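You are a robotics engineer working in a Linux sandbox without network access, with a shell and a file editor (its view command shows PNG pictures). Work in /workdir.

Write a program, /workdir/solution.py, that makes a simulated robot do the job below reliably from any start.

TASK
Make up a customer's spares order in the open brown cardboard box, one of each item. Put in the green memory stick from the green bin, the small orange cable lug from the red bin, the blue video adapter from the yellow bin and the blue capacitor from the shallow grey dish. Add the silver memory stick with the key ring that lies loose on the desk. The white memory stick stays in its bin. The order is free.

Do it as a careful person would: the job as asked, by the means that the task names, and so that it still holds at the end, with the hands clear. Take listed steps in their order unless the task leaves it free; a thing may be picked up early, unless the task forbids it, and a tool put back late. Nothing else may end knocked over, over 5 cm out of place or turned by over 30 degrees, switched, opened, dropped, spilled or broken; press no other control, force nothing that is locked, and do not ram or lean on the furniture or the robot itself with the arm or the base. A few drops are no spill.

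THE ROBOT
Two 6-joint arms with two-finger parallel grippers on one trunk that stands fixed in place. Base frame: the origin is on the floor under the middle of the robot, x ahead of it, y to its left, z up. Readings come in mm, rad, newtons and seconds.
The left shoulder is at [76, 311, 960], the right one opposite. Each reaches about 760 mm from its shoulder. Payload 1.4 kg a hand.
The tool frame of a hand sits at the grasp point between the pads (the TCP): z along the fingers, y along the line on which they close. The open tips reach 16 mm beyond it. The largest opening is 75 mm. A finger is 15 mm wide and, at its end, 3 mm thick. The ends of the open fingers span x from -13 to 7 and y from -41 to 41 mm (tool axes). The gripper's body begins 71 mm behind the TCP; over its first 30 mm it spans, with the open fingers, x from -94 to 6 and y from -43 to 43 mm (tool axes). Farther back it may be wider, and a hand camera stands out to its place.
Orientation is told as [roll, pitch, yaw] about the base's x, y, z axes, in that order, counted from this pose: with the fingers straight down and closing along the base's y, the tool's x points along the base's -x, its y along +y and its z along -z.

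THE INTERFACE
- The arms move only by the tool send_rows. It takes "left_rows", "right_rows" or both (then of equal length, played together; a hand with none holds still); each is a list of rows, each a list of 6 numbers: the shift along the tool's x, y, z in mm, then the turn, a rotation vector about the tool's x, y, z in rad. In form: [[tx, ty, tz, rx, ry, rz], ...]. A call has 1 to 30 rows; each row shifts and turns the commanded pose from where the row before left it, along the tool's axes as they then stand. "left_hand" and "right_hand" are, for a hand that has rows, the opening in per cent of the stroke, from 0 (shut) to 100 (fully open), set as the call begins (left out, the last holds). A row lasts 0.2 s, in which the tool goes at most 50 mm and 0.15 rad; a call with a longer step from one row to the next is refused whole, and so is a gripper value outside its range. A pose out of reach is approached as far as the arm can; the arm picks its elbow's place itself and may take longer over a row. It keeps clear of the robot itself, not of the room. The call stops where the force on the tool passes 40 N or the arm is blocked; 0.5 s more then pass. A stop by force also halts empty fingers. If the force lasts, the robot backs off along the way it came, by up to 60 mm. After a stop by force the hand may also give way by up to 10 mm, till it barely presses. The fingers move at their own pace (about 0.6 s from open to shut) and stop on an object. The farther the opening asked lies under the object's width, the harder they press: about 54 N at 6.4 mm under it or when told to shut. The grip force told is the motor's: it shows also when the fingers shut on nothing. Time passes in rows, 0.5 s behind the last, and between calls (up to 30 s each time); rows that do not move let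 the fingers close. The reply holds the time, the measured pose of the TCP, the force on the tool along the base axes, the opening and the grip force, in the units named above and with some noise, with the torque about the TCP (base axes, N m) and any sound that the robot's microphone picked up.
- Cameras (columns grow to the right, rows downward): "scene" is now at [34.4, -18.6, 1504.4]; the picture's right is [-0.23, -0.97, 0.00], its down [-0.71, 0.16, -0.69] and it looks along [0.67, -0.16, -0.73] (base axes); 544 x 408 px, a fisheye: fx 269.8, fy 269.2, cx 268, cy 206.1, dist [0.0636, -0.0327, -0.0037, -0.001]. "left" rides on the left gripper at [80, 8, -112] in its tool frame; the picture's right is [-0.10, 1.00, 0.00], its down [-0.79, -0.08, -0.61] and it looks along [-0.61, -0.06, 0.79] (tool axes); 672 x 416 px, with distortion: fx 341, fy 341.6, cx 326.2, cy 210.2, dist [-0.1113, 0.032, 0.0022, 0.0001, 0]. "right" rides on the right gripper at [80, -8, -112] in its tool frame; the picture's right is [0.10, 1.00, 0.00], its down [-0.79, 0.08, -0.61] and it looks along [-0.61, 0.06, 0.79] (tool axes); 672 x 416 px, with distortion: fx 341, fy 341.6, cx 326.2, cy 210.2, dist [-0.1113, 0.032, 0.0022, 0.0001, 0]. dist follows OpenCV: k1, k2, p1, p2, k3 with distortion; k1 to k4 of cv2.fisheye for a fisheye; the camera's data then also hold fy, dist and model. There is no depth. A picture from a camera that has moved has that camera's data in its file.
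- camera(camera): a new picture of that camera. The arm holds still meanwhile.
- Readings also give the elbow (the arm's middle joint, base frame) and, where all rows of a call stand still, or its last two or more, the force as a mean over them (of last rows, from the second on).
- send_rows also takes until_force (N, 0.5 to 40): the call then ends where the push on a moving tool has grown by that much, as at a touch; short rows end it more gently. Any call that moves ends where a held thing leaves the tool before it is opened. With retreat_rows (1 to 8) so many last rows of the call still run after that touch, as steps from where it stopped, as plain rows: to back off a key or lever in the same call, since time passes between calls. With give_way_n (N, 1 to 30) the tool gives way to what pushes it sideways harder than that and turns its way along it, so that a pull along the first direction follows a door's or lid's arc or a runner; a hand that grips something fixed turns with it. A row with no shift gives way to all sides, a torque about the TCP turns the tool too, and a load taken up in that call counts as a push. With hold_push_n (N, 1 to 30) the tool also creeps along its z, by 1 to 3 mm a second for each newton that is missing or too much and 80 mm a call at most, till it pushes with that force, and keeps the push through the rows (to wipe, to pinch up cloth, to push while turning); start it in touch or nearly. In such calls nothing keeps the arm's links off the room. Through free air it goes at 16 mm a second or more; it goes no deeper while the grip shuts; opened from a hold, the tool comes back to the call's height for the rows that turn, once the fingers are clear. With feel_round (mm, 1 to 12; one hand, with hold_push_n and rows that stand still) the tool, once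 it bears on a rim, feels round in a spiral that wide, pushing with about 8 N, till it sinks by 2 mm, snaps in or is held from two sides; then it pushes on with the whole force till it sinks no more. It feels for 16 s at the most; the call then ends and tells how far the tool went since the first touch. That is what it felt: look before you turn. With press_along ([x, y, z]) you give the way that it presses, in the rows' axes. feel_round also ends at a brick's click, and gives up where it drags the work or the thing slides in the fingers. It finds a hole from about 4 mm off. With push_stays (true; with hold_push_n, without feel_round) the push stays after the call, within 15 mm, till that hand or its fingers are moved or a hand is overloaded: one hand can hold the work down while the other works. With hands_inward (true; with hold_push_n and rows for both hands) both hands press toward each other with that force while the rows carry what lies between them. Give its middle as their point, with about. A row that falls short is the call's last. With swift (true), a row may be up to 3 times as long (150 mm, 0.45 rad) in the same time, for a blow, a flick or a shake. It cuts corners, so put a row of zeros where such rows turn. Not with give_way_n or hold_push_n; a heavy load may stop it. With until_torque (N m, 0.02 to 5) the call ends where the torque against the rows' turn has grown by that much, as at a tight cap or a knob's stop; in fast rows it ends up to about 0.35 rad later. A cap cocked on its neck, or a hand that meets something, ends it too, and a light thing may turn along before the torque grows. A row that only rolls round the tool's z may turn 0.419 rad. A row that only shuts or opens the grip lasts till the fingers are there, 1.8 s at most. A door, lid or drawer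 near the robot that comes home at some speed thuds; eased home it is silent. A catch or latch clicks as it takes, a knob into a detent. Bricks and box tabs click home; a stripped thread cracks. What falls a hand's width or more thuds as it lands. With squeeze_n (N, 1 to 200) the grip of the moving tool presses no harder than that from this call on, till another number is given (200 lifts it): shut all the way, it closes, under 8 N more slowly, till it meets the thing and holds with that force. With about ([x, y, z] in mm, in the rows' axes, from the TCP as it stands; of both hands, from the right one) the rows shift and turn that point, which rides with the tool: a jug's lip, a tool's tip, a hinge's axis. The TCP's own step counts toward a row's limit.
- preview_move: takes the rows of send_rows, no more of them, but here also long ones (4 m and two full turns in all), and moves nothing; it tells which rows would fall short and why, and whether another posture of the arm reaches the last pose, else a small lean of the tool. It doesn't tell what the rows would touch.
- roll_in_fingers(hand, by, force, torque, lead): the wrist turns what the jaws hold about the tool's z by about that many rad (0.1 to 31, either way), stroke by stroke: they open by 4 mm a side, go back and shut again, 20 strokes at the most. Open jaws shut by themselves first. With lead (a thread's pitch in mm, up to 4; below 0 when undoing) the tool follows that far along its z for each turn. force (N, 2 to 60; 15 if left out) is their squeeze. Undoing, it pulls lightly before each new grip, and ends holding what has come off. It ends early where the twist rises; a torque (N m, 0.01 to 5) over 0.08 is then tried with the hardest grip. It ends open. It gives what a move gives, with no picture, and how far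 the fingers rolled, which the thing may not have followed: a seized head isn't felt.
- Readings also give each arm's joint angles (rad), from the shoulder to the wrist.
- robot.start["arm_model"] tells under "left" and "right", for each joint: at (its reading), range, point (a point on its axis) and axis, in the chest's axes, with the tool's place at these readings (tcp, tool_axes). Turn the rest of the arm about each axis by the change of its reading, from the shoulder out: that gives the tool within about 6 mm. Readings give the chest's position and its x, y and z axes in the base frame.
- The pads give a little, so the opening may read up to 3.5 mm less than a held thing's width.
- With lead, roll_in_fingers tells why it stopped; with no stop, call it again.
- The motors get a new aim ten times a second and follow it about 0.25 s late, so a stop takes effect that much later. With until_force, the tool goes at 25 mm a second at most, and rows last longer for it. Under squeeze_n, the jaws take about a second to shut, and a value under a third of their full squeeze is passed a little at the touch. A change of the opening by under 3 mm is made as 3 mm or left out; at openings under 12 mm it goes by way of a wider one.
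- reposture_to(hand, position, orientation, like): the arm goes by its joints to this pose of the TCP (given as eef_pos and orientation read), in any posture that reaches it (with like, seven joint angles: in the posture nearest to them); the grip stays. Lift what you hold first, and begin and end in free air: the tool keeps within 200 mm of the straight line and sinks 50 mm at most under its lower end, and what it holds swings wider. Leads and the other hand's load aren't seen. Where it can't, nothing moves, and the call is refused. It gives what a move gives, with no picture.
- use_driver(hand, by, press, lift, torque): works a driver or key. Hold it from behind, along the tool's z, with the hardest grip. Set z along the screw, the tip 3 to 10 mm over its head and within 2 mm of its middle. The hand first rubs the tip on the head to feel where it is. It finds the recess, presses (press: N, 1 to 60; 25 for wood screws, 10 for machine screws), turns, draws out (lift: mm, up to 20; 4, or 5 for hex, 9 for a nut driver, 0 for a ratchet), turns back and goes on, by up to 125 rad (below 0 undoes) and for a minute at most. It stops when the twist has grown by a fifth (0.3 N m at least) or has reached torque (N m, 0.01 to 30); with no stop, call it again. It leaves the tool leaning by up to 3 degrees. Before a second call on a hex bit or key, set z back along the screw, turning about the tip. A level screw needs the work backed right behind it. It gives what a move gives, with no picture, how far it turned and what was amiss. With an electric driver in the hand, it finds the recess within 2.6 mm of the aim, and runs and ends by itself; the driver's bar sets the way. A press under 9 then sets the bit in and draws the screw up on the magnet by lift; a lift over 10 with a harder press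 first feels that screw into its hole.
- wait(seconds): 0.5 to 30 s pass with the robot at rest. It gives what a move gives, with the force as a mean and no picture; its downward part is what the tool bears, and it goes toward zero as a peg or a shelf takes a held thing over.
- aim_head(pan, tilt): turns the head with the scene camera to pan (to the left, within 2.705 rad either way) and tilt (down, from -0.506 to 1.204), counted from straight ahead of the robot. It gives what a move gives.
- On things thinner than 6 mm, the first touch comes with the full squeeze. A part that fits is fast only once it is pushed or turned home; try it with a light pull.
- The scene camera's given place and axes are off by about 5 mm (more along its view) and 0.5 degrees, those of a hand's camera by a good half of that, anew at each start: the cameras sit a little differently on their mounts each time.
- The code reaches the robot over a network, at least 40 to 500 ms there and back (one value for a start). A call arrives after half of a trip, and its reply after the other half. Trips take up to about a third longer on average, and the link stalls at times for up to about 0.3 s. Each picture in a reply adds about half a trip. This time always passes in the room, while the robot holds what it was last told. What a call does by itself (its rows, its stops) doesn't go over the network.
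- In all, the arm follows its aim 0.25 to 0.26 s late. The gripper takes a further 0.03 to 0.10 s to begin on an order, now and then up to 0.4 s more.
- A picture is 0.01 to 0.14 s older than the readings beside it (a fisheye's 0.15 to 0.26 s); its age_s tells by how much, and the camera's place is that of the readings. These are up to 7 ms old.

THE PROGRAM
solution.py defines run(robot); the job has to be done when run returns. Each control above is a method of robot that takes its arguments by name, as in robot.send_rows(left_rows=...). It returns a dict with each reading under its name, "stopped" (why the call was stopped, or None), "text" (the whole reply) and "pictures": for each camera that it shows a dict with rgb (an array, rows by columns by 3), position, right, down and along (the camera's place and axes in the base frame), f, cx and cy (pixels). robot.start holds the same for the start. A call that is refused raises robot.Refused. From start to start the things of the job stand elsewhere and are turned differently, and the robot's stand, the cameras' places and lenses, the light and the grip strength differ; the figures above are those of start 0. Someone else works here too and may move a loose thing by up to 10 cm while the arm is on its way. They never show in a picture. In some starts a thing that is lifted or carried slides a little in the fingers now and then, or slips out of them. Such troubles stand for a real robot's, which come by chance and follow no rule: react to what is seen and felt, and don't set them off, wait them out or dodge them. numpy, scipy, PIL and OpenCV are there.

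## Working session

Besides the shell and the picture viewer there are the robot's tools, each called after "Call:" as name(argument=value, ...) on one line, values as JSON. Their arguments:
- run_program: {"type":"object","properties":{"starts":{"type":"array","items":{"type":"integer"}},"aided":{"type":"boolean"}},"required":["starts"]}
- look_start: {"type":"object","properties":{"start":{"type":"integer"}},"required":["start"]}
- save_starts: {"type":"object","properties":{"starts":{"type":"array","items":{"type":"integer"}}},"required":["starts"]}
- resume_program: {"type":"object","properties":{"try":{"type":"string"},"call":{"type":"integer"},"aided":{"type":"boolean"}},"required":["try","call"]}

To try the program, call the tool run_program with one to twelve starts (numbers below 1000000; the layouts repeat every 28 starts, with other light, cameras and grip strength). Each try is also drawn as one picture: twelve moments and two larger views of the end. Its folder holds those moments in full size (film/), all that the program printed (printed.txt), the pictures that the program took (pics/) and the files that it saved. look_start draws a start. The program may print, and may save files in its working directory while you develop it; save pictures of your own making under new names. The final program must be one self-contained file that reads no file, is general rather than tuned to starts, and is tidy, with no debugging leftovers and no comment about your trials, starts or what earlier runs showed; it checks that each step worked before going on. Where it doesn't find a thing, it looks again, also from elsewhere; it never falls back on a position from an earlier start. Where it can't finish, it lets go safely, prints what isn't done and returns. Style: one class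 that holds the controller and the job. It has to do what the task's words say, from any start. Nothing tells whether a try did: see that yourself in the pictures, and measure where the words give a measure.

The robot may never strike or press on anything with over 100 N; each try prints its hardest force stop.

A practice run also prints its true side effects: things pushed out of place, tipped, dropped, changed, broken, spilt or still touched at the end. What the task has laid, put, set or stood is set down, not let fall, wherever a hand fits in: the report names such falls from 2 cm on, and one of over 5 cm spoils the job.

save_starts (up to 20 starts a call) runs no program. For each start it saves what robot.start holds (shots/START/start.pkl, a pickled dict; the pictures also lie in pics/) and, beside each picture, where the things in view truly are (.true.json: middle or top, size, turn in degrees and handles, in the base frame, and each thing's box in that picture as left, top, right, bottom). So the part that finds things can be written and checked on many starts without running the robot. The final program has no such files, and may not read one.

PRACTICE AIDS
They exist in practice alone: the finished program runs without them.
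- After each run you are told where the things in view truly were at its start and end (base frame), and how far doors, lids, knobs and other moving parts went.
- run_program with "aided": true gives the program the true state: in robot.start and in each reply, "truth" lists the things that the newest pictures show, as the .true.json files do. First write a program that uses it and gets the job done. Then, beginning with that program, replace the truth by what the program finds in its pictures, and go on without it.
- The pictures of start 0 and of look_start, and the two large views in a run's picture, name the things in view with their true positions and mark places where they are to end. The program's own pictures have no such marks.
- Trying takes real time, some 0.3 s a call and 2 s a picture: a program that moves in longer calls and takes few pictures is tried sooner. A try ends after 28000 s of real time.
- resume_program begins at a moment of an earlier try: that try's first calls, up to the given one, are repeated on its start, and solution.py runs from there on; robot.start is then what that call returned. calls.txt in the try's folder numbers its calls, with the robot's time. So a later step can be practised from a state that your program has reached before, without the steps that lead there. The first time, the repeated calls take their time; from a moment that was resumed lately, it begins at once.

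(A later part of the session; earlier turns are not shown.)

View /workdir/view/scene0.png

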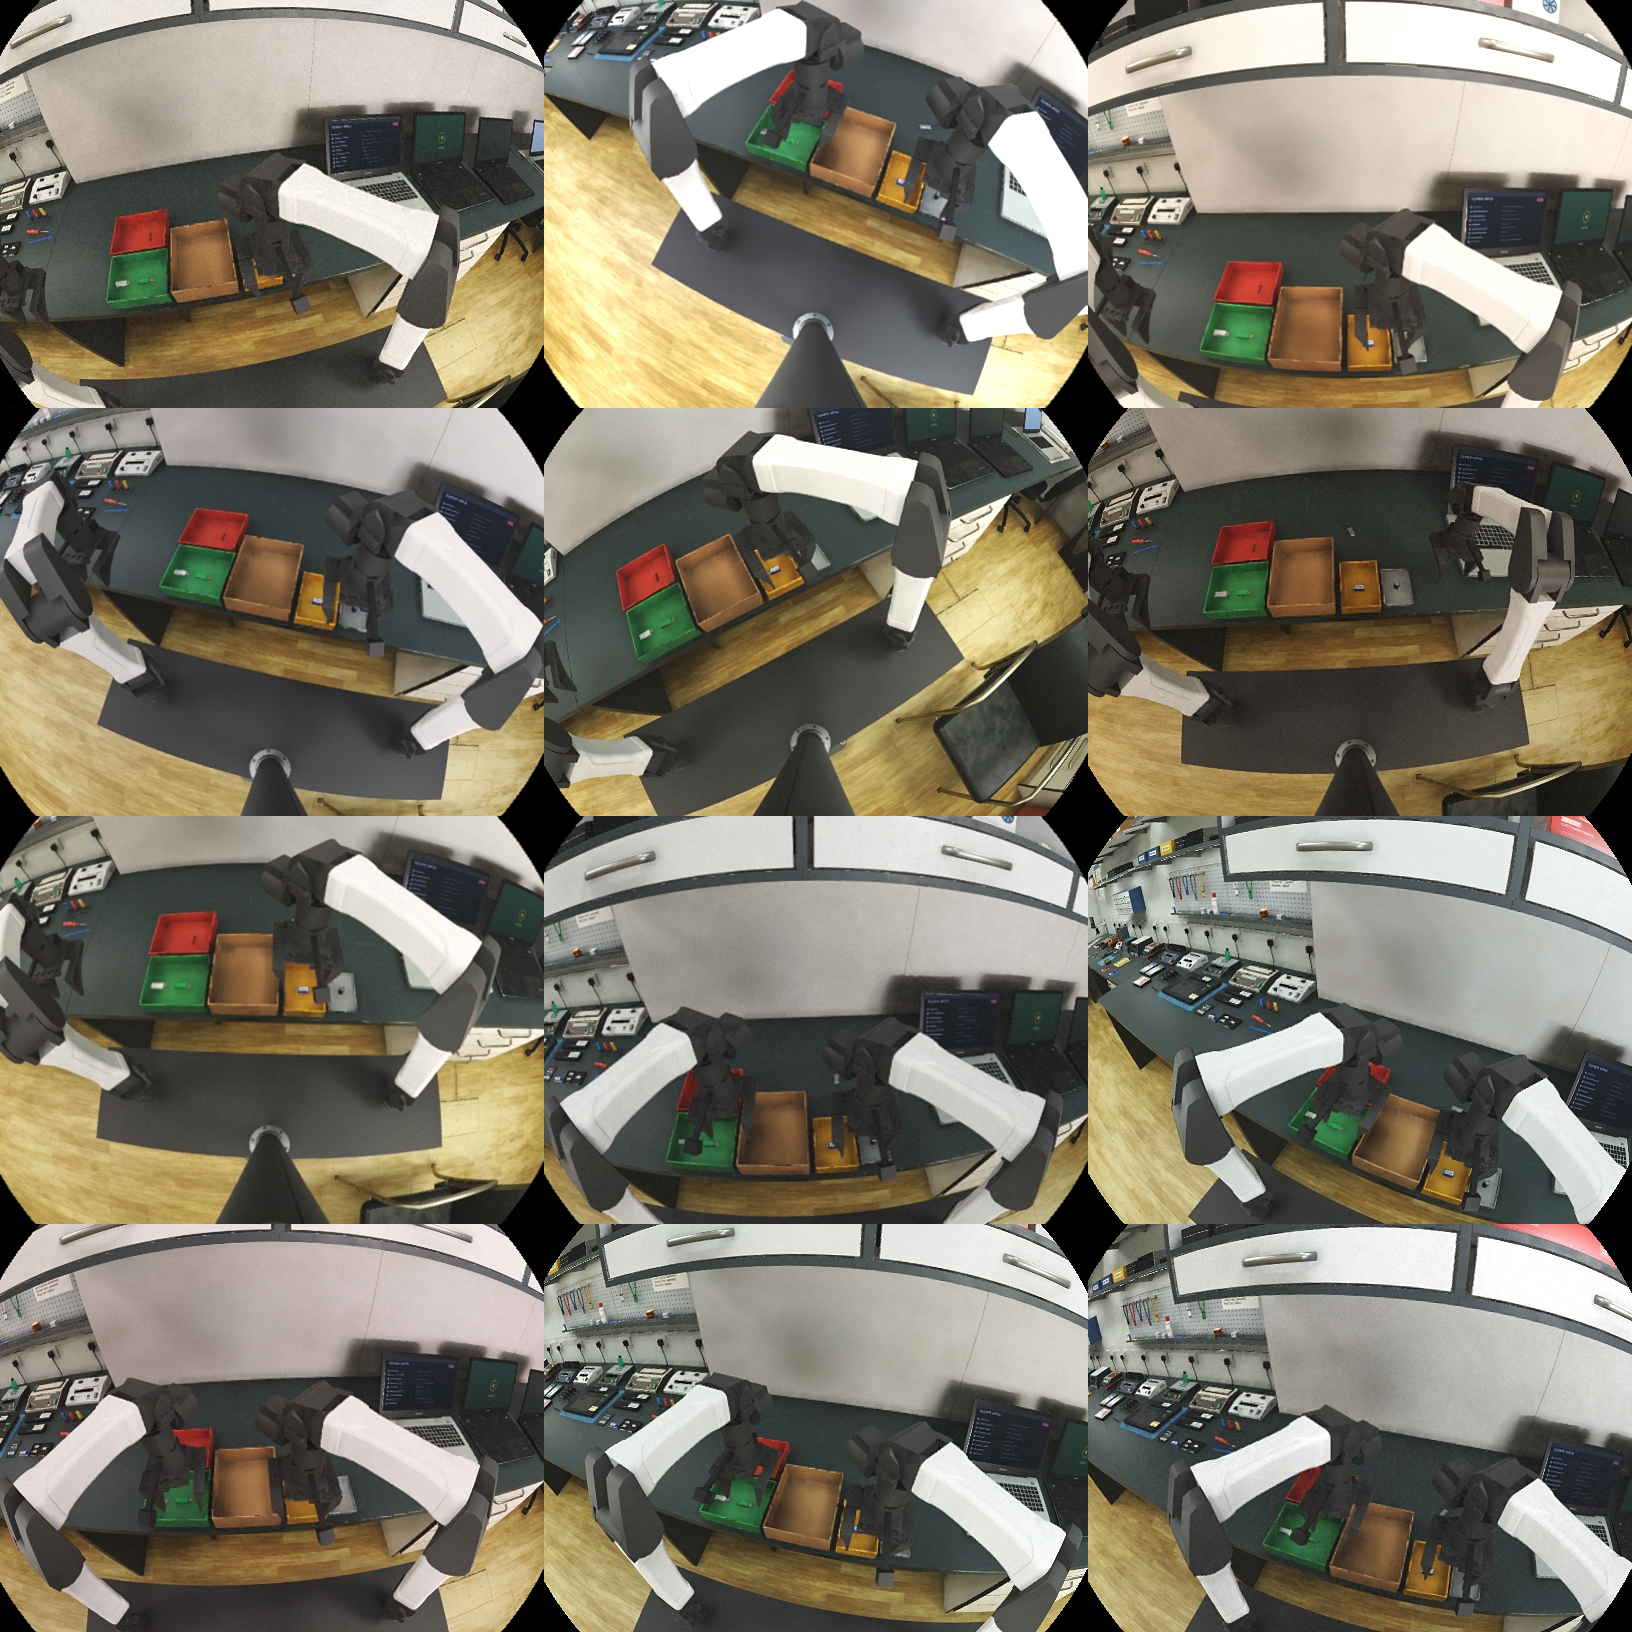

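```bash
cd /workdir; cat > dev/tab.py <<'E'
import json,pickle,numpy as np
for s in range(28):
    T={}
    for c in ('scene','right','left'):
        t=json.load(open(f'shots/{s}/pics/000_{c}.true.json'))
        for th in t['things']:
            if 'centre' not in th or 'size' not in th: print('   odd',th); continue
            T[(th['name'],tuple(th['centre']))]=th
    d=pickle.load(open(f'shots/{s}/start.pkl','rb'))
    b=[t for t in T.values() if t['name']=='shipping box'][0]
    bc=np.array(b['centre'])
    print('---',s,'box',b['centre'][:2],b['yaw'],'L',np.round(d['left_eef_pos']),'R',np.round(d['right_eef_pos']),np.round(d['left_orientation'],1),np.round(d['right_orientation'],1))
    print('     ',' '.join(f"{th['name'][:7]}({th['centre'][0]-bc[0]:.0f},{th['centre'][1]-bc[1]:.0f},{th['yaw']:.0f})" for k,th in sorted(T.items()) if 'box' not in k[0]))
E
python3 dev/tab.py
```

```text
--- 0 box [520.0, 80.0] 180.0 L [ 259.  469. 1020.] R [ 259.  -90. 1021.] [0. 0. 0.] [-0. -0.  0.]
      capacit(-40,-285,180) keyring(106,-339,-77) memory (-30,197,180) memory (-30,277,180) parts d(-40,-285,180) passed (-30,210,180) unteste(-40,-170,180) video a(-40,-167,180)
--- 1 box [470.0, 80.0] -180.0 L [ 290.  163. 1022.] R [ 250. -108. 1022.] [-0.  0. -0.] [0. 0. 0.]
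      cable l(150,190,-178) capacit(-40,-285,-180) failed (150,220,180) keyring(238,-224,24) memory (-30,197,-180) memory (-30,277,180) parts d(-40,-285,-180) passed (-30,210,-180) unteste(-40,-170,-180) video a(-40,-167,-180)
--- 2 box [420.0, 130.0] 180.0 L [ 230.  496. 1020.] R [ 264.  -61. 1022.] [0. 0. 0.] [0. 0. 0.]
      cable l(150,190,-178) capacit(-40,-285,180) failed (150,220,180) keyring(241,-187,-137) memory (-30,197,180) memory (-30,277,180) parts d(-40,-285,180) passed (-30,210,180) unteste(-40,-170,180) video a(-40,-167,180)
--- 3 box [470.0, 130.0] 180.0 L [ 235.  488. 1021.] R [ 256.  -92. 1021.] [0. 0. 0.] [0. 0. 0.]
      cable l(150,190,-178) capacit(-40,-285,180) keyring(114,-321,-58) memory (-30,197,180) memory (-30,277,180) parts d(-40,-285,180) passed (-30,210,180) unteste(-40,-170,180) video a(-40,-167,180)
--- 4 box [470.0, 30.0] 180.0 L [ 267.  455. 1021.] R [ 253. -106. 1022.] [ 0. -0.  0.] [ 0. -0.  0.]
      keyring(157,-214,-105) memory (-30,197,180) memory (-30,277,180) parts d(-40,-285,180) passed (-30,210,180) unteste(-40,-170,180) video a(-40,-167,180)
--- 5 box [470.0, 130.0] -180.0 L [ 229.  496. 1020.] R [ 398. -300.  884.] [0. 0. 0.] [-0. -0.  0.]
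      alumini(130,-710,-90) capacit(-40,-285,-180) keyring(225,-134,108) memory (-30,197,-180) memory (-30,277,180) parts d(-40,-285,-180) passed (-30,210,-180) unteste(-40,-170,-180) video a(-40,-167,-180)
--- 6 box [420.0, 80.0] 180.0 L [ 244.  478. 1020.] R [ 266.  -57. 1022.] [0. 0. 0.] [0. 0. 0.]
      cable l(150,190,-178) capacit(-40,-285,180) failed (150,220,180) keyring(226,-128,176) memory (-30,197,180) memory (-30,277,180) parts d(-40,-285,180) passed (-30,210,180) unteste(-40,-170,180) video a(-40,-167,180)
--- 7 box [420.0, 80.0] 180.0 L [ 297.  149. 1021.] R [ 248. -114. 1021.] [-0.  0. -0.] [ 0. -0.  0.]
      cable l(150,190,-178) capacit(-40,-285,180) failed (150,220,180) keyring(179,-216,-96) memory (-30,197,180) memory (-30,277,180) parts d(-40,-285,180) passed (-30,210,180) unteste(-40,-170,180) video a(-40,-167,180)
--- 8 box [420.0, 80.0] 180.0 L [ 275.  188. 1020.] R [ 266.  -60. 1021.] [ 0.  0. -0.] [0. 0. 0.]
      cable l(150,190,-178) capacit(-40,-285,180) failed (150,220,180) keyring(186,-110,177) memory (-30,197,180) memory (-30,277,180) parts d(-40,-285,180) passed (-30,210,180) unteste(-40,-170,180) video a(-40,-167,180)
--- 9 box [470.0, 30.0] 180.0 L [ 294.  154. 1022.] R [ 259.  -89. 1021.] [-0.  0. -0.] [ 0. -0.  0.]
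      cable l(150,190,-178) capacit(-40,-285,180) failed (150,220,180) keyring(180,-169,-83) memory (-30,197,180) memory (-30,277,180) parts d(-40,-285,180) passed (-30,210,180) unteste(-40,-170,180) video a(-40,-167,180)
--- 10 box [470.0, 130.0] 180.0 L [ 321.  232. 1021.] R [ 266.  -56. 1020.] [ 0. -0.  0.] [-0.  0.  0.]
      cable l(150,190,-178) capacit(-40,-285,180) failed (150,220,180) keyring(265,-166,71) memory (-30,197,180) memory (-30,277,180) parts d(-40,-285,180) passed (-30,210,180) unteste(-40,-170,180) video a(-40,-167,180)
--- 11 box [420.0, 80.0] -180.0 L [ 298.  154. 1021.] R [ 256.  -96. 1022.] [ 0. -0. -0.] [-0. -0.  0.]
      cable l(150,190,-178) capacit(-40,-285,-180) failed (150,220,180) keyring(219,-202,59) memory (-30,197,-180) memory (-30,277,180) parts d(-40,-285,-180) passed (-30,210,-180) unteste(-40,-170,-180) video a(-40,-167,-180)
--- 12 box [470.0, 30.0] 180.0 L [ 268.  453. 1019.] R [ 293. -158. 1022.] [0. 0. 0.] [ 0. -0.  0.]
      cable l(150,190,-178) capacit(-40,-285,180) keyring(254,-262,14) memory (-30,197,180) memory (-30,277,180) parts d(-40,-285,180) passed (-30,210,180) unteste(-40,-170,180) video a(-40,-167,180)
--- 13 box [470.0, 130.0] 180.0 L [ 237.  489. 1020.] R [ 267.  -59. 1021.] [0. 0. 0.] [-0. -0.  0.]
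      cable l(150,190,-178) capacit(-40,-285,180) keyring(223,-312,-17) memory (-30,197,180) memory (-30,277,180) parts d(-40,-285,180) passed (-30,210,180) unteste(-40,-170,180) video a(-40,-167,180)
--- 14 box [420.0, 80.0] 180.0 L [ 289.  168. 1021.] R [ 303. -138. 1021.] [ 0. -0. -0.] [0. 0. 0.]
      cable l(150,190,-178) capacit(-40,-285,180) failed (150,220,180) keyring(132,-349,-66) memory (-30,197,180) memory (-30,277,180) parts d(-40,-285,180) passed (-30,210,180) unteste(-40,-170,180) video a(-40,-167,180)
--- 15 box [520.0, 130.0] 180.0 L [ 239.  491. 1024.] R [ 264.  -72. 1021.] [ 0. -0. -0.] [ 0. -0.  0.]
      cable l(150,190,-178) capacit(-40,-285,180) keyring(137,-248,-124) memory (-30,197,180) memory (-30,277,180) parts d(-40,-285,180) passed (-30,210,180) unteste(-40,-170,180) video a(-40,-167,180)
--- 16 box [470.0, 30.0] 180.0 L [ 268.  454. 1019.] R [ 256.  -97. 1021.] [0. 0. 0.] [-0. -0.  0.]
      capacit(-40,-285,180) keyring(96,-244,16) memory (-30,197,180) memory (-30,277,180) parts d(-40,-285,180) passed (-30,210,180) unteste(-40,-170,180) video a(-40,-167,180)
   odd {'name': 'aluminium laptop power button', 'centre': [653.0, -426.0, 781.0], 'handles': [[653.0, -426.0, 782.0]], 'moves': 'slides', 'axis': [0.0, 0.0, -1.0], 'now': -0.0, 'shut_open': [0.0, 2.0]}
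   odd {'name': 'aluminium laptop lid', 'centre': [745.0, -580.0, 903.0], 'handles': [[805.0, -580.0, 1017.0]], 'moves': 'turns', 'axis': [0.0, 1.0, 0.0], 'pivot': [681.0, -580.0, 786.0], 'now': 118.3, 'shut_open': [0.0, 112.0], 'box': [331, 108, 424, 189]}
   odd {'name': 'aluminium laptop power button', 'centre': [653.0, -426.0, 781.0], 'handles': [[653.0, -426.0, 782.0]], 'moves': 'slides', 'axis': [0.0, 0.0, -1.0], 'now': -0.0, 'shut_open': [0.0, 2.0]}
   odd {'name': 'aluminium laptop lid', 'centre': [745.0, -580.0, 903.0], 'handles': [[805.0, -580.0, 1017.0]], 'moves': 'turns', 'axis': [0.0, 1.0, 0.0], 'pivot': [681.0, -580.0, 786.0], 'now': 118.3, 'shut_open': [0.0, 112.0], 'box': [-25, 319, 151, 435]}
   odd {'name': 'aluminium laptop power button', 'centre': [653.0, -426.0, 781.0], 'handles': [[653.0, -426.0, 782.0]], 'moves': 'slides', 'axis': [0.0, 0.0, -1.0], 'now': -0.0, 'shut_open': [0.0, 2.0], 'box': [3, 320, 14, 325]}
   odd {'name': 'aluminium laptop lid', 'centre': [745.0, -580.0, 903.0], 'handles': [[805.0, -580.0, 1017.0]], 'moves': 'turns', 'axis': [0.0, 1.0, 0.0], 'pivot': [681.0, -580.0, 786.0], 'now': 118.3, 'shut_open': [0.0, 112.0], 'box': [-25, 331, 37, 430]}
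--- 17 box [420.0, 130.0] -180.0 L [ 318.  235. 1021.] R [ 398. -300.  884.] [ 0. -0.  0.] [-0. -0.  0.]
      alumini(130,-710,-90) cable l(150,190,-178) capacit(-40,-285,-180) failed (150,220,180) keyring(177,-263,34) memory (-30,197,-180) memory (-30,277,180) parts d(-40,-285,-180) passed (-30,210,-180) unteste(-40,-170,-180) video a(-40,-167,-180)
--- 18 box [470.0, 130.0] 180.0 L [ 318.  233. 1022.] R [ 268.  -51. 1020.] [-0. -0.  0.] [ 0. -0.  0.]
      cable l(150,190,-178) capacit(-40,-285,180) failed (150,220,180) keyring(228,-242,76) memory (-30,197,180) memory (-30,277,180) parts d(-40,-285,180) passed (-30,210,180) unteste(-40,-170,180) video a(-40,-167,180)
--- 19 box [420.0, 80.0] 180.0 L [ 292.  165. 1022.] R [ 263.  -76. 1021.] [ 0. -0.  0.] [-0. -0.  0.]
      cable l(150,190,-178) capacit(-40,-285,180) failed (150,220,180) keyring(224,-201,-31) memory (-30,197,180) memory (-30,277,180) parts d(-40,-285,180) passed (-30,210,180) unteste(-40,-170,180) video a(-40,-167,180)
--- 20 box [520.0, 80.0] 180.0 L [ 253.  475. 1020.] R [ 300. -144. 1021.] [0. 0. 0.] [-0.  0.  0.]
      cable l(150,190,-178) capacit(-40,-285,180) keyring(228,-225,47) memory (-30,197,180) memory (-30,277,180) parts d(-40,-285,180) passed (-30,210,180) unteste(-40,-170,180) video a(-40,-167,180)
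--- 21 box [470.0, 130.0] 180.0 L [ 315.  240. 1021.] R [ 262.  -78. 1022.] [ 0. -0. -0.] [ 0. -0.  0.]
      cable l(150,190,-178) capacit(-40,-285,180) failed (150,220,180) keyring(207,-173,-144) memory (-30,197,180) memory (-30,277,180) parts d(-40,-285,180) passed (-30,210,180) unteste(-40,-170,180) video a(-40,-167,180)
--- 22 box [470.0, 30.0] 180.0 L [ 269.  453. 1021.] R [ 295. -153. 1021.] [ 0. -0.  0.] [0. 0. 0.]
      cable l(150,190,-178) capacit(-40,-285,180) keyring(195,-257,-88) memory (-30,197,180) memory (-30,277,180) parts d(-40,-285,180) passed (-30,210,180) unteste(-40,-170,180) video a(-40,-167,180)
--- 23 box [470.0, 80.0] 180.0 L [ 286.  174. 1021.] R [ 262.  -70. 1022.] [ 0. -0. -0.] [0. 0. 0.]
      cable l(150,190,-178) capacit(-40,-285,180) failed (150,220,180) keyring(217,-95,106) memory (-30,197,180) memory (-30,277,180) parts d(-40,-285,180) passed (-30,210,180) unteste(-40,-170,180) video a(-40,-167,180)
--- 24 box [420.0, 80.0] 180.0 L [ 248.  479. 1019.] R [ 262.  -79. 1021.] [0. 0. 0.] [-0. -0.  0.]
      capacit(-40,-285,180) failed (150,220,180) keyring(284,-172,84) memory (-30,197,180) memory (-30,277,180) parts d(-40,-285,180) passed (-30,210,180) unteste(-40,-170,180) video a(-40,-167,180)
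--- 25 box [470.0, 130.0] 180.0 L [ 231.  494. 1021.] R [ 263.  -70. 1022.] [0. 0. 0.] [0. 0. 0.]
      cable l(150,190,-178) capacit(-40,-285,180) keyring(159,-211,49) memory (-30,197,180) memory (-30,277,180) parts d(-40,-285,180) passed (-30,210,180) unteste(-40,-170,180) video a(-40,-167,180)
--- 26 box [470.0, 130.0] 180.0 L [ 232.  495. 1021.] R [ 268.  -57. 1021.] [ 0. -0.  0.] [ 0. -0.  0.]
      cable l(150,190,-178) capacit(-40,-285,180) keyring(168,-189,-100) memory (-30,197,180) memory (-30,277,180) parts d(-40,-285,180) passed (-30,210,180) unteste(-40,-170,180) video a(-40,-167,180)
--- 27 box [470.0, 30.0] -180.0 L [ 260.  463. 1019.] R [ 257.  -93. 1021.] [0. 0. 0.] [-0.  0.  0.]
      capacit(-40,-285,-180) keyring(190,-100,58) memory (-30,197,-180) memory (-30,277,180) parts d(-40,-285,-180) passed (-30,210,-180) unteste(-40,-170,-180) video a(-40,-167,-180)
```

View /workdir/view/scene12.png

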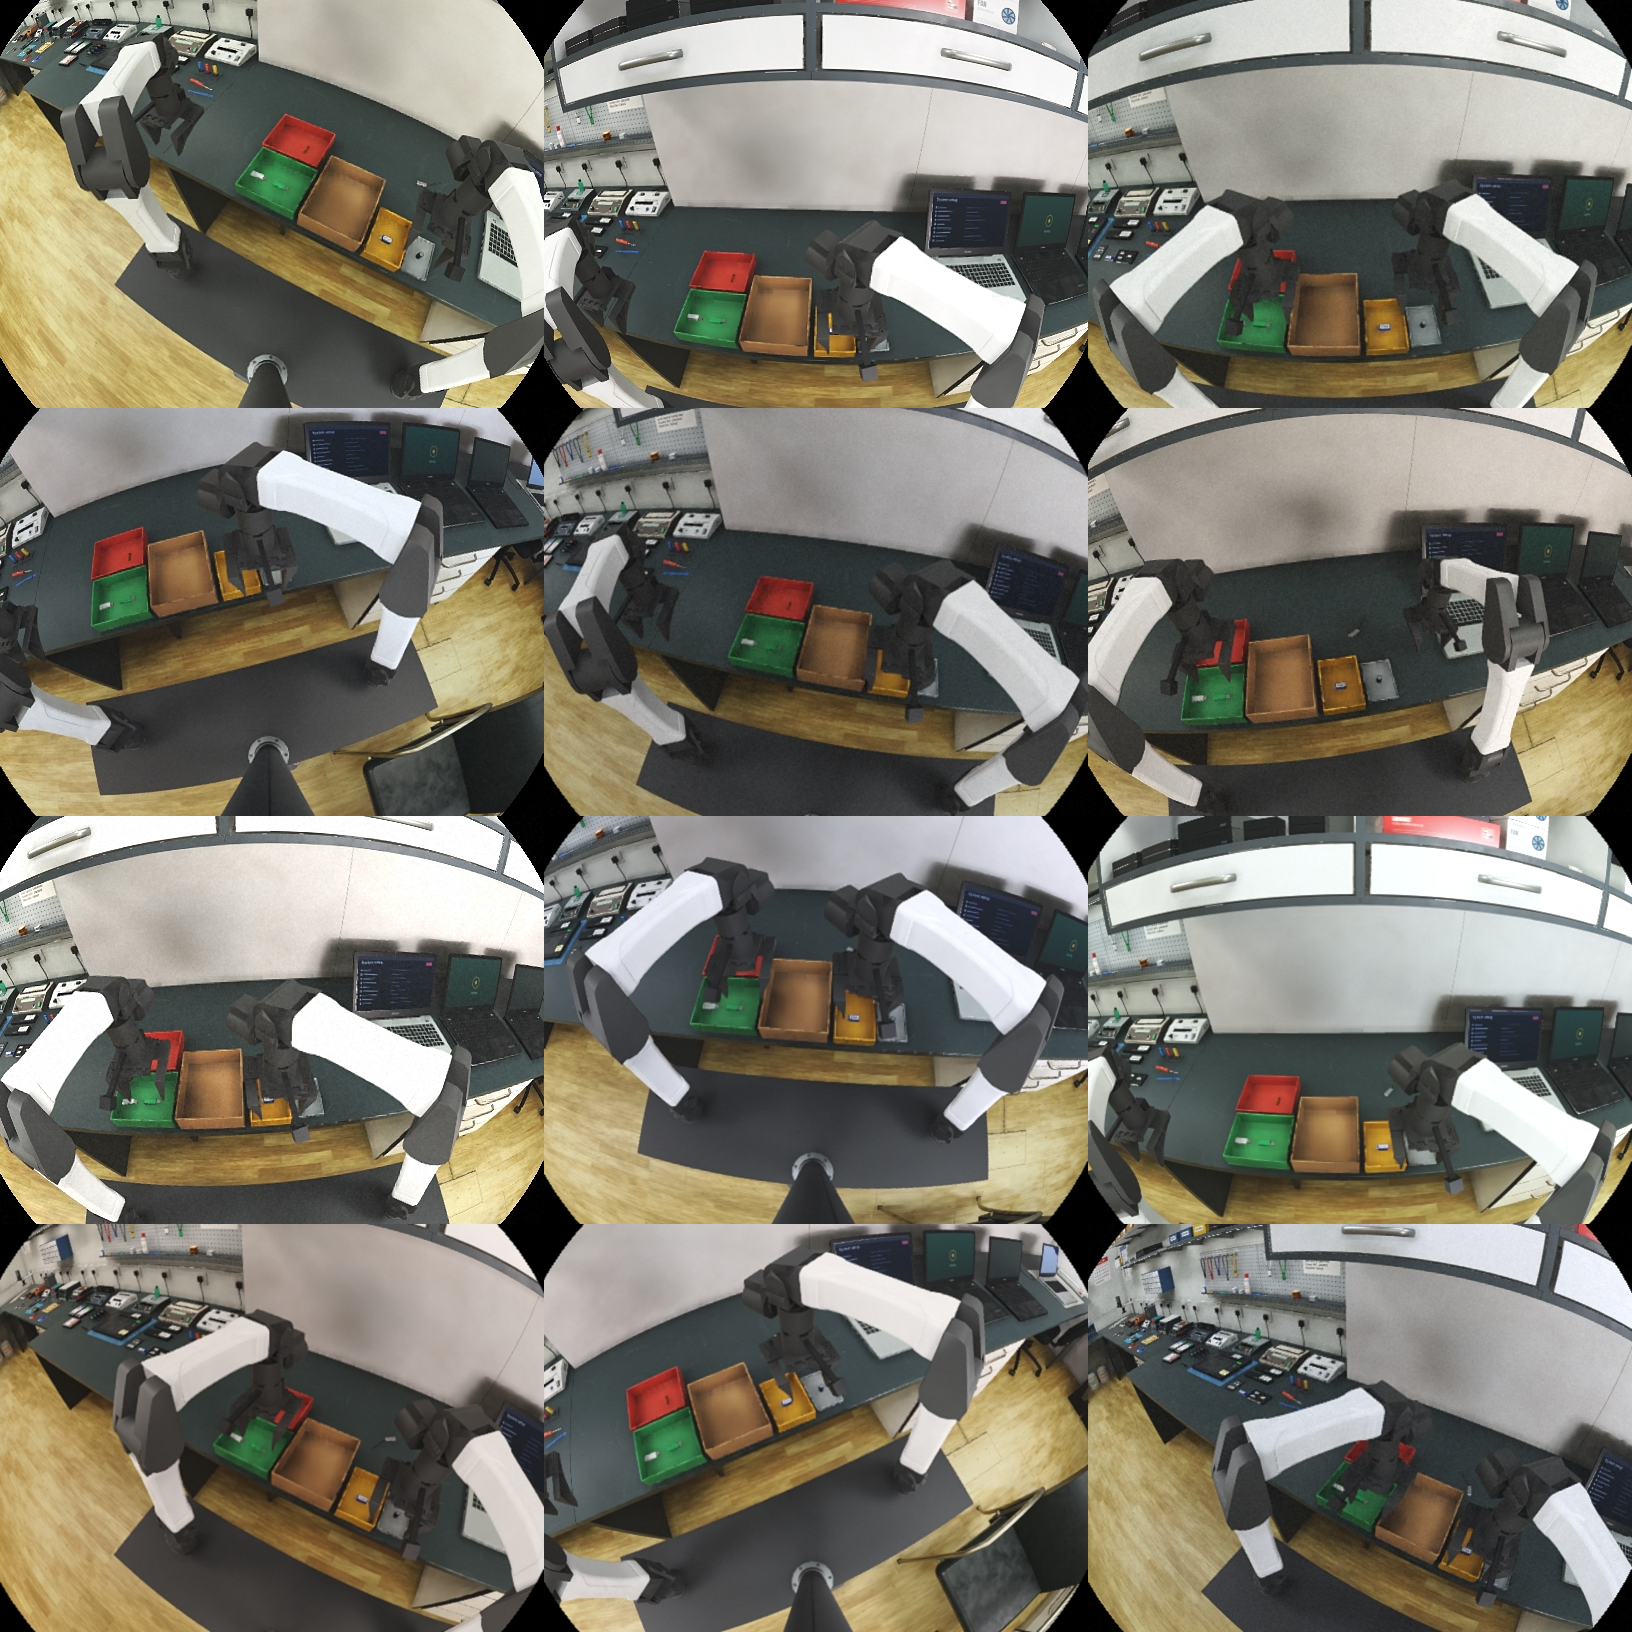

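```bash
cd /workdir; cat > dev/kin.py <<'E'
import json,pickle,numpy as np
from scipy.spatial.transform import Rotation as Rot
from scipy.optimize import least_squares
class Arm:
    def __init__(s,m,chest=np.array([0,0,960.])):
        idx=[0,1,3,4,5,6]
        s.at=np.array(m['at'])[idx]; s.rng=np.array(m['range'])[idx]
        s.pt=np.array(m['point'])[idx]+chest; s.ax=np.array(m['axis'])[idx]; s.ax/=np.linalg.norm(s.ax,axis=1)[:,None]
        s.tcp=np.array(m['tcp'])+chest; s.R=Rot.from_matrix(np.array(m['tool_axes']).T).as_matrix()
    def fk(s,q,full=False):
        R=np.eye(3);t=np.zeros(3);P=[];A=[]
        for i in range(6):
            P.append(R@s.pt[i]+t);A.append(R@s.ax[i])
            Ri=Rot.from_rotvec(s.ax[i]*(q[i]-s.at[i])).as_matrix()
            t=t+R@(s.pt[i]-Ri@s.pt[i]); R=R@Ri
        if full: return R@s.tcp+t,R@s.R,np.array(P),np.array(A)
        return R@s.tcp+t,R@s.R
    def ik(s,p,R,q0=None):
        def f(q):
            a,B=s.fk(q); return np.r_[a-p,200*Rot.from_matrix(B@R.T).as_rotvec()]
        q0=s.at if q0 is None else q0
        r=least_squares(f,np.clip(q0,s.rng[:,0]+1e-3,s.rng[:,1]-1e-3),bounds=(s.rng[:,0],s.rng[:,1]))
        return r.x,np.linalg.norm(r.fun)
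R0=np.diag([-1.,1,-1])
def ori(yaw,tilt): return Rot.from_euler('z',yaw).as_matrix()@Rot.from_euler('y',-tilt).as_matrix()@R0
if __name__=='__main__':
    d=pickle.load(open('shots/0/start.pkl','rb'))
    A=Arm(d['arm_model']['right'])
    print(np.linalg.norm(A.pt[2]-A.pt[1]),np.linalg.norm(A.pt[3]-A.pt[2]))
    for tilt in (0,10,20,30,35,40,45,50,60):
        out=[]
        for yaw in (0,30,60,90):
            q=None;last=None
            for r in range(400,800,5):
                q,e=A.ik(np.array([60+r,-300,775.]),ori(np.radians(yaw),np.radians(tilt)),q)
                if e>1: break
                last=(r,np.round(q[2],2))
            out.append(last)
        print(tilt,out)
    for s in range(28):
        for c in ('scene','right','left'):
            t=[th for th in json.load(open(f'shots/{s}/pics/000_{c}.true.json'))['things'] if th['name'].startswith('keyring')]
            if t: break
        c=t[0]['centre']; az=np.degrees(np.arctan2(c[1]+300,c[0]-60))
        print(s,c,t[0]['yaw'],'dR %.0f dL %.0f az %.0f  axis-radial %.0f'%(np.hypot(c[0]-60,c[1]+300),np.hypot(c[0]-60,c[1]-300),az,(t[0]['yaw']+90-az+90)%180-90))
E
python3 dev/kin.py
```

```text
263.97674139969223 252.26664464411462
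0 [(490, np.float64(0.24)), (495, np.float64(0.24)), (510, np.float64(0.26)), (530, np.float64(0.39))]
10 [(530, np.float64(0.38)), (530, np.float64(0.4)), (530, np.float64(0.43)), (530, np.float64(0.45))]
20 [(575, np.float64(0.24)), (570, np.float64(0.24)), (550, np.float64(0.46)), (530, np.float64(0.41))]
30 [(615, np.float64(0.39)), (605, np.float64(0.29)), (570, np.float64(0.45)), (525, np.float64(0.45))]
35 [(635, np.float64(0.4)), (620, np.float64(0.45)), (580, np.float64(0.42)), (525, np.float64(0.24))]
40 [(655, np.float64(0.38)), (640, np.float64(0.24)), (590, np.float64(0.37)), (520, np.float64(0.35))]
45 [(675, np.float64(0.24)), (655, np.float64(0.38)), (600, np.float64(0.24)), (515, np.float64(0.35))]
50 [(690, np.float64(0.42)), (670, np.float64(0.4)), (605, np.float64(0.46)), (510, np.float64(0.37))]
60 [(720, np.float64(0.4)), (700, np.float64(0.24)), (625, np.float64(0.24)), None]
0 [626.0, -259.0, 763.0] -77.0 dR 567 dL 796 az 4  axis-radial 9
1 [708.0, -144.0, 763.0] 24.0 dR 667 dL 786 az 14  axis-radial -80
2 [661.0, -57.0, 763.0] -137.0 dR 648 dL 699 az 22  axis-radial -69
3 [584.0, -191.0, 763.0] -58.0 dR 535 dL 718 az 12  axis-radial 20
4 [627.0, -184.0, 763.0] -105.0 dR 579 dL 745 az 12  axis-radial -27
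5 [695.0, -4.0, 763.0] 108.0 dR 701 dL 704 az 25  axis-radial -7
6 [646.0, -48.0, 763.0] 176.0 dR 638 dL 682 az 23  axis-radial 63
7 [599.0, -136.0, 763.0] -96.0 dR 563 dL 693 az 17  axis-radial -23
8 [606.0, -30.0, 763.0] 177.0 dR 609 dL 638 az 26  axis-radial 61
9 [650.0, -139.0, 763.0] -83.0 dR 612 dL 735 az 15  axis-radial -8
10 [735.0, -36.0, 763.0] 71.0 dR 725 dL 754 az 21  axis-radial -40
11 [639.0, -122.0, 763.0] 59.0 dR 606 dL 716 az 17  axis-radial -48
12 [724.0, -232.0, 763.0] 14.0 dR 667 dL 851 az 6  axis-radial -82
13 [693.0, -182.0, 763.0] -17.0 dR 644 dL 796 az 11  axis-radial 62
14 [552.0, -269.0, 763.0] -66.0 dR 493 dL 752 az 4  axis-radial 20
15 [657.0, -118.0, 763.0] -124.0 dR 624 dL 729 az 17  axis-radial -51
16 [566.0, -214.0, 763.0] 16.0 dR 513 dL 721 az 10  axis-radial -84
17 [597.0, -133.0, 763.0] 34.0 dR 562 dL 690 az 17  axis-radial -73
18 [698.0, -112.0, 763.0] 76.0 dR 665 dL 759 az 16  axis-radial -30
19 [644.0, -121.0, 763.0] -31.0 dR 611 dL 720 az 17  axis-radial 42
20 [748.0, -145.0, 763.0] 47.0 dR 705 dL 819 az 13  axis-radial -56
21 [677.0, -43.0, 763.0] -144.0 dR 668 dL 706 az 23  axis-radial -77
22 [665.0, -227.0, 763.0] -88.0 dR 609 dL 802 az 7  axis-radial -5
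23 [687.0, -15.0, 763.0] 106.0 dR 689 dL 702 az 24  axis-radial -8
24 [704.0, -92.0, 763.0] 84.0 dR 677 dL 754 az 18  axis-radial -24
25 [629.0, -81.0, 763.0] 49.0 dR 610 dL 685 az 21  axis-radial -62
26 [638.0, -59.0, 763.0] -100.0 dR 626 dL 680 az 23  axis-radial -33
27 [660.0, -70.0, 763.0] 58.0 dR 643 dL 705 az 21  axis-radial -53
```

```bash
cd /workdir; cat > dev/base.py <<'E'
import pickle, numpy as np
from scipy.spatial.transform import Rotation as Rot
R0=np.diag([-1.,1,-1])
def ori(yaw,tilt,roll=0): return Rot.from_euler('z',yaw).as_matrix()@Rot.from_euler('y',-tilt).as_matrix()@Rot.from_euler('x',roll).as_matrix()@R0
def readR(o): return Rot.from_euler('xyz',o).as_matrix()@R0
class Rob:
    def __init__(s,robot):
        s.r=robot; s.last=robot.start; s.log=[('start',{},robot.start,None)]
        s.cmd={h:s.pose(h) for h in('left','right')}
    def pose(s,h): return np.array(s.last[h+'_eef_pos'],float),readR(s.last[h+'_orientation'])
    def call(s,name,**k):
        r=getattr(s.r,name)(**k)
        s.log.append((name,k,r,dict(s.cmd)))
        if 'left_eef_pos' in r: s.last=r
        return r
    def rows(s,h,p,R,step=40,ang=0.12):
        p0,Ra=s.cmd[h]; rv=Rot.from_matrix(Ra.T@R).as_rotvec()
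        n=int(max(1,np.ceil(np.linalg.norm(p-p0)/step),np.ceil(np.linalg.norm(rv)/ang)))
        out=[];Rc=Ra
        for i in range(n):
            out.append(list(Rc.T@(p-p0)/n)+list(rv/n)); Rc=Rc@Rot.from_rotvec(rv/n).as_matrix()
        return [[float(v) for v in r] for r in out]
    def move(s,h,p,R=None,grip=None,step=40,tag='',**k):
        p=np.array(p,float); R=s.cmd[h][1] if R is None else R
        rows=s.rows(h,p,R,step)
        if grip is not None: k[h+'_hand']=grip
        s.cmd[h]=(p,R)
        for i in range(0,len(rows),30):
            r=s.call('send_rows',**{h+'_rows':rows[i:i+30]},**k)
        a,B=s.pose(h)
        print(len(s.log)-1,tag,h,'t',r['time'],'cmd',np.round(p,1),'err',np.round(a-p,1),np.round(np.degrees(Rot.from_matrix(B@R.T).as_rotvec()),1),'F',r[h+'_force'],'gap',r[h+'_finger_gap'],r['stopped'],list(r.get('pictures',{})))
        return r
    def save(s): pickle.dump(s.log,open('log.pkl','wb'))
E
cat > dev/e1.py <<'E'
def run(robot):
    b=Rob(robot)
    try:
        T={}
        def upd(r):
            for t in r.get('truth',[]) if not isinstance(r.get('truth'),dict) else r['truth'].get('things',[]):
                T.setdefault(t['name'],{})[tuple(t['centre'])]=t
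        print(robot.start.get('truth'))
        r=b.move('right',[300,-420,1020],ori(0,0))
        print(r['text'])
        b.move('left',[260,470,1020],ori(0,0))
        r=b.call('aim_head',pan=0.1,tilt=0.95); print(r['text'],list(r.get('pictures',{})))
        r=b.call('camera',camera='scene'); print(r['text'],r.keys())
        d=np.radians
        b.move('right',[430,-205,900],ori(0,d(0)),tag='cap'); b.call('camera',camera='right')
        b.move('right',[430,-205,830],ori(0,d(0)),tag='cap'); b.call('camera',camera='right')
        b.move('right',[400,-87,900],ori(0,d(0)),tag='vga'); b.call('camera',camera='right')
        b.move('right',[450,-87,830],ori(0,d(0)),tag='vga'); b.call('camera',camera='right')
        b.move('right',[520,-259,880],ori(0,d(20)),tag='key'); b.call('camera',camera='right')
        b.move('right',[600,-259,810],ori(0,d(30)),tag='key'); b.call('camera',camera='right')
        b.call('camera',camera='scene')
        b.move('right',[500,-259,900],ori(0,d(20)),tag='key')
        b.move('right',[300,-420,1020],ori(0,0))
        b.move('left',[420,277,900],ori(0,0),tag='green'); b.call('camera',camera='left')
        b.move('left',[470,277,830],ori(0,0),tag='green'); b.call('camera',camera='left')
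        b.move('left',[470,277,900],ori(0,0),tag='green')
        b.move('left',[590,270,900],ori(0,d(30)),tag='lug'); b.call('camera',camera='left')
        b.move('left',[640,270,850],ori(0,d(30)),tag='lug'); b.call('camera',camera='left')
        b.call('camera',camera='scene')
    finally: b.save()
E
cat dev/base.py dev/e1.py > solution.py
```

```text
(no output)
```

Call:
run_program(starts=[0], aided=true)

```text
start 0: the program ran to its end; ended at 26 s after 29 calls; force stops 0; side effects: none; picture: runs/004_start0/film.png
truly, at the start (base frame, mm): memory stick middle [490.0, 277.0, 768.0], turned 180.0 degrees; shipping box middle [520.0, 80.0, 795.0], turned 180.0 degrees; video adapter middle [480.0, -87.0, 771.0], turned 180.0 degrees; capacitor middle [480.0, -205.0, 776.0], turned 180.0 degrees; keyring memory stick middle [626.0, -259.0, 763.0], turned -77.0 degrees; untested bin middle [480.0, -90.0, 780.0], turned 180.0 degrees; parts dish middle [480.0, -205.0, 766.0], turned 180.0 degrees; memory stick middle [490.0, 357.0, 768.0], turned 180.0 degrees; passed bin middle [490.0, 290.0, 785.0], turned 180.0 degrees
truly, at the end (base frame, mm): memory stick middle [490.0, 277.0, 768.0], turned 180.0 degrees; shipping box middle [520.0, 80.0, 795.0], turned 180.0 degrees; cable lug middle [670.0, 270.0, 769.0], turned -178.0 degrees; video adapter middle [480.0, -87.0, 771.0], turned 180.0 degrees; capacitor middle [480.0, -205.0, 776.0], turned 180.0 degrees; keyring memory stick middle [626.0, -259.0, 763.0], turned -77.0 degrees; failed bin middle [670.0, 300.0, 785.0], turned 180.0 degrees; passed bin middle [490.0, 290.0, 785.0], turned 180.0 degrees; memory stick middle [490.0, 357.0, 768.0], turned 180.0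 degrees; parts dish middle [480.0, -205.0, 766.0], turned 180.0 degrees; untested bin middle [480.0, -90.0, 780.0], turned 180.0 degrees
truly, parts that move: aluminium laptop power button slides from 0 (shut) to 2 (open) mm: -0 at the start, -0 to -0 on the way, -0 at the end
 [0.0, 1.0, 0.0], [0.0, 0.0, 1.0]]
head pan, tilt: [-0.227, 0.812]
2  left t 3.4 cmd [ 260.  470. 1020.] err [-1.3  0.1  0.1] [0.4 0.3 0.2] F [-4.0, -2.8, -2.5] gap 74.9 None []
time: 4.7
left_eef_pos: [258.8, 470.2, 1020.2]
left_orientation: [0.007, 0.005, 0.003]
left_force: [-2.3, -2.1, -2.3]
left_ft_torque: [0.01, -0.01, 0.07]
left_finger_gap: 74.9
left_grasp_force: 0.0
left_joint angles: [-0.607, 0.105, 0.0, 1.557, 1.482, 1.58, -0.604]
left_elbow: [99.0, 326.9, 1223.1]
right_eef_pos: [298.6, -422.3, 1019.0]
right_orientation: [-0.016, -0.002, -0.003]
right_force: [-2.4, 1.4, -2.2]
right_ft_torque: [-0.09, 0.01, -0.06]
right_finger_gap: 74.9
right_grasp_force: 0.1
right_joint angles: [-0.401, 0.141, 0.0, 1.52, 1.475, 1.585, -0.398]
right_elbow: [111.9, -322.0, 1221.1]
chest position: [-0.1, 0.1, 960.1]
chest axes: [[1.0, 0.0, 0.0], [0.0, 1.0, 0.0], [0.0, 0.0, 1.0]]
head pan, tilt: [0.099, 0.949] []
taken dict_keys(['stopped', 'text', 'taken', 'truth', 'pictures'])
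5 cap right t 6.9 cmd [ 430. -205.  900.] err [-0.3 -2.9  2.2] [-0.2 -0.3  0.3] F [-10.0, -2.4, -1.8] gap 74.9 None []
7 cap right t 8.1 cmd [ 430. -205.  830.] err [ 5.3 -1.4  3.7] [ 0.  -0.9  0.2] F [-0.1, -0.7, 1.0] gap 74.9 None []
9 vga right t 9.7 cmd [400. -87. 900.] err [-0.5 -0.8 -1.4] [0.  0.  0.3] F [-6.3, -4.4, -1.8] gap 74.9 None []
11 vga right t 11.0 cmd [450. -87. 830.] err [-1.4 -0.6  4.9] [ 0.1 -0.1 -0.1] F [-7.6, -3.0, -0.6] gap 74.9 None []
13 key right t 12.8 cmd [ 520. -259.  880.] err [-1.2  2.2 -3.4] [-0.3  0.6 -0.3] F [0.4, 1.0, -1.3] gap 74.9 None []
15 key right t 14.2 cmd [ 600. -259.  810.] err [-2.1  0.4  3.8] [ 0.1 -0.2 -0.1] F [-6.0, 0.1, 1.2] gap 74.9 None []
18 key right t 15.9 cmd [ 500. -259.  900.] err [ 1.8 -2.5 -3.8] [-0.5  0.   0.1] F [-0.1, -1.7, -1.2] gap 74.9 None []
19  right t 18.1 cmd [ 300. -420. 1020.] err [ 0.2 -2.1 -4.3] [ 0.6  0.8 -0.3] F [-1.0, 1.0, -3.1] gap 74.9 None []
20 green left t 20.1 cmd [420. 277. 900.] err [-1.5  0.4  3.3] [-0.2 -0.2  0.1] F [-8.4, 1.1, -1.2] gap 74.9 None []
22 green left t 21.5 cmd [470. 277. 830.] err [-0.8 -1.8  3.3] [-0.2 -0.1  0.1] F [-5.9, 0.1, 0.3] gap 74.9 None []
24 green left t 22.6 cmd [470. 277. 900.] err [ 0.1 -2.2 -8.3] [-0.1  1.2  0.1] F [-0.6, -0.2, -2.8] gap 74.9 None []
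25 lug left t 24.2 cmd [590. 270. 900.] err [-0.2  1.  -3.5] [-0.2  0.6  0.3] F [1.8, -0.5, 0.3] gap 74.9 None []
27 lug left t 25.4 cmd [640. 270. 850.] err [-0.8 -1.   3.4] [-0.2 -0.5  0.3] F [-14.1, 1.6, -1.3] gap 74.9 None []
```

```bash
cd /workdir; ls runs/004_start0 runs/004_start0/pics | head -50; head -c 1500 runs/004_start0/printed.txt; cat > dev/mont.py <<'E'
import sys,cv2,numpy as np
def mont(ims,out,cols=2,scale=1.0):
    h=max(i.shape[0] for i in ims);w=max(i.shape[1] for i in ims)
    L=[cv2.copyMakeBorder(i,0,h-i.shape[0],0,w-i.shape[1],cv2.BORDER_CONSTANT) for i in ims]
    while len(L)%cols: L.append(np.zeros_like(L[0]))
    M=np.vstack([np.hstack(L[i:i+cols]) for i in range(0,len(L),cols)])
    if scale!=1: M=cv2.resize(M,None,fx=scale,fy=scale,interpolation=cv2.INTER_AREA if scale<1 else cv2.INTER_CUBIC)
    cv2.imwrite(out,M)
if __name__=='__main__':
    ims=[]
    for f in sys.argv[4:]:
        i=cv2.imread(f); cv2.putText(i,f.split('/')[-1][:-4],(3,14),0,0.5,(255,255,0),1); ims.append(i)
    mont(ims,sys.argv[1],int(sys.argv[2]),float(sys.argv[3]))
E
python3 dev/mont.py view/m.png 2 1 $(ls runs/004_start0/pics/*right.png | grep -v 000_) $(ls runs/004_start0/pics/*left.png | grep -v 000_)
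```

```text
runs/004_start0:
calls.txt
film
film.png
log.pkl
pics
printed.txt
solution.py

runs/004_start0/pics:
000_left.json
000_left.png
000_right.json
000_right.png
000_scene.json
000_scene.png
004_scene.json
004_scene.png
006_right.json
006_right.png
008_right.json
008_right.png
010_right.json
010_right.png
013_right.json
013_right.png
015_right.json
015_right.png
017_right.json
017_right.png
018_scene.json
018_scene.png
023_left.json
023_left.png
025_left.json
025_left.png
028_left.json
028_left.png
031_left.json
031_left.png
032_scene.json
032_scene.png
[{'name': 'memory stick', 'centre': [490.0, 277.0, 768.0], 'size': [19.0, 9.0, 54.0], 'yaw': 180.0, 'tilt': 90, 'foot_top_z': [764.0, 773.0]}, {'name': 'shipping box', 'centre': [520.0, 80.0, 795.0], 'size': [240.0, 190.0, 70.0], 'yaw': 180.0, 'tilt': 0, 'foot_top_z': [760.0, 830.0]}, {'name': 'video adapter', 'centre': [480.0, -87.0, 771.0], 'size': [18.0, 38.0, 14.0], 'yaw': 180.0, 'tilt': 0, 'foot_top_z': [764.0, 778.0]}, {'name': 'capacitor', 'centre': [480.0, -205.0, 776.0], 'size': [16.0, 16.0, 24.0], 'yaw': 180.0, 'tilt': 0, 'foot_top_z': [764.0, 788.0]}, {'name': 'keyring memory stick', 'centre': [626.0, -259.0, 763.0], 'size': [39.0, 107.0, 7.0], 'yaw': -77.0, 'tilt': 0, 'foot_top_z': [760.0, 767.0]}, {'name': 'untested bin', 'centre': [480.0, -90.0, 780.0], 'size': [160.0, 116.0, 40.0], 'yaw': 180.0, 'tilt': 0, 'foot_top_z': [760.0, 800.0]}, {'name': 'parts dish', 'centre': [480.0, -205.0, 766.0], 'size': [130.0, 90.0, 12.0], 'yaw': 180.0, 'tilt': 0, 'foot_top_z': [760.0, 772.0]}, {'name': 'memory stick', 'centre': [490.0, 357.0, 768.0], 'size': [19.0, 9.0, 54.0], 'yaw': 180.0, 'tilt': 90, 'foot_top_z': [764.0, 773.0]}, {'name': 'passed bin', 'centre': [490.0, 290.0, 785.0], 'size': [170.0, 200.0, 50.0],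 'yaw': 180.0, 'tilt': 0, 'foot_top_z': [760.0, 810.0]}]
1  right t 2.6 cmd [ 300. -420. 1020.] err [-1.9 -2.3 -1.1] [-0.9  0.  -0.2] F [-6.2, 3.0, -4.2] gap 74.9 None []
time: 2.6
left_eef_pos: [258.6, 469.4, 1020.2]
left_orientation: [0.011, 0.002, 0.002]
left_forc
```

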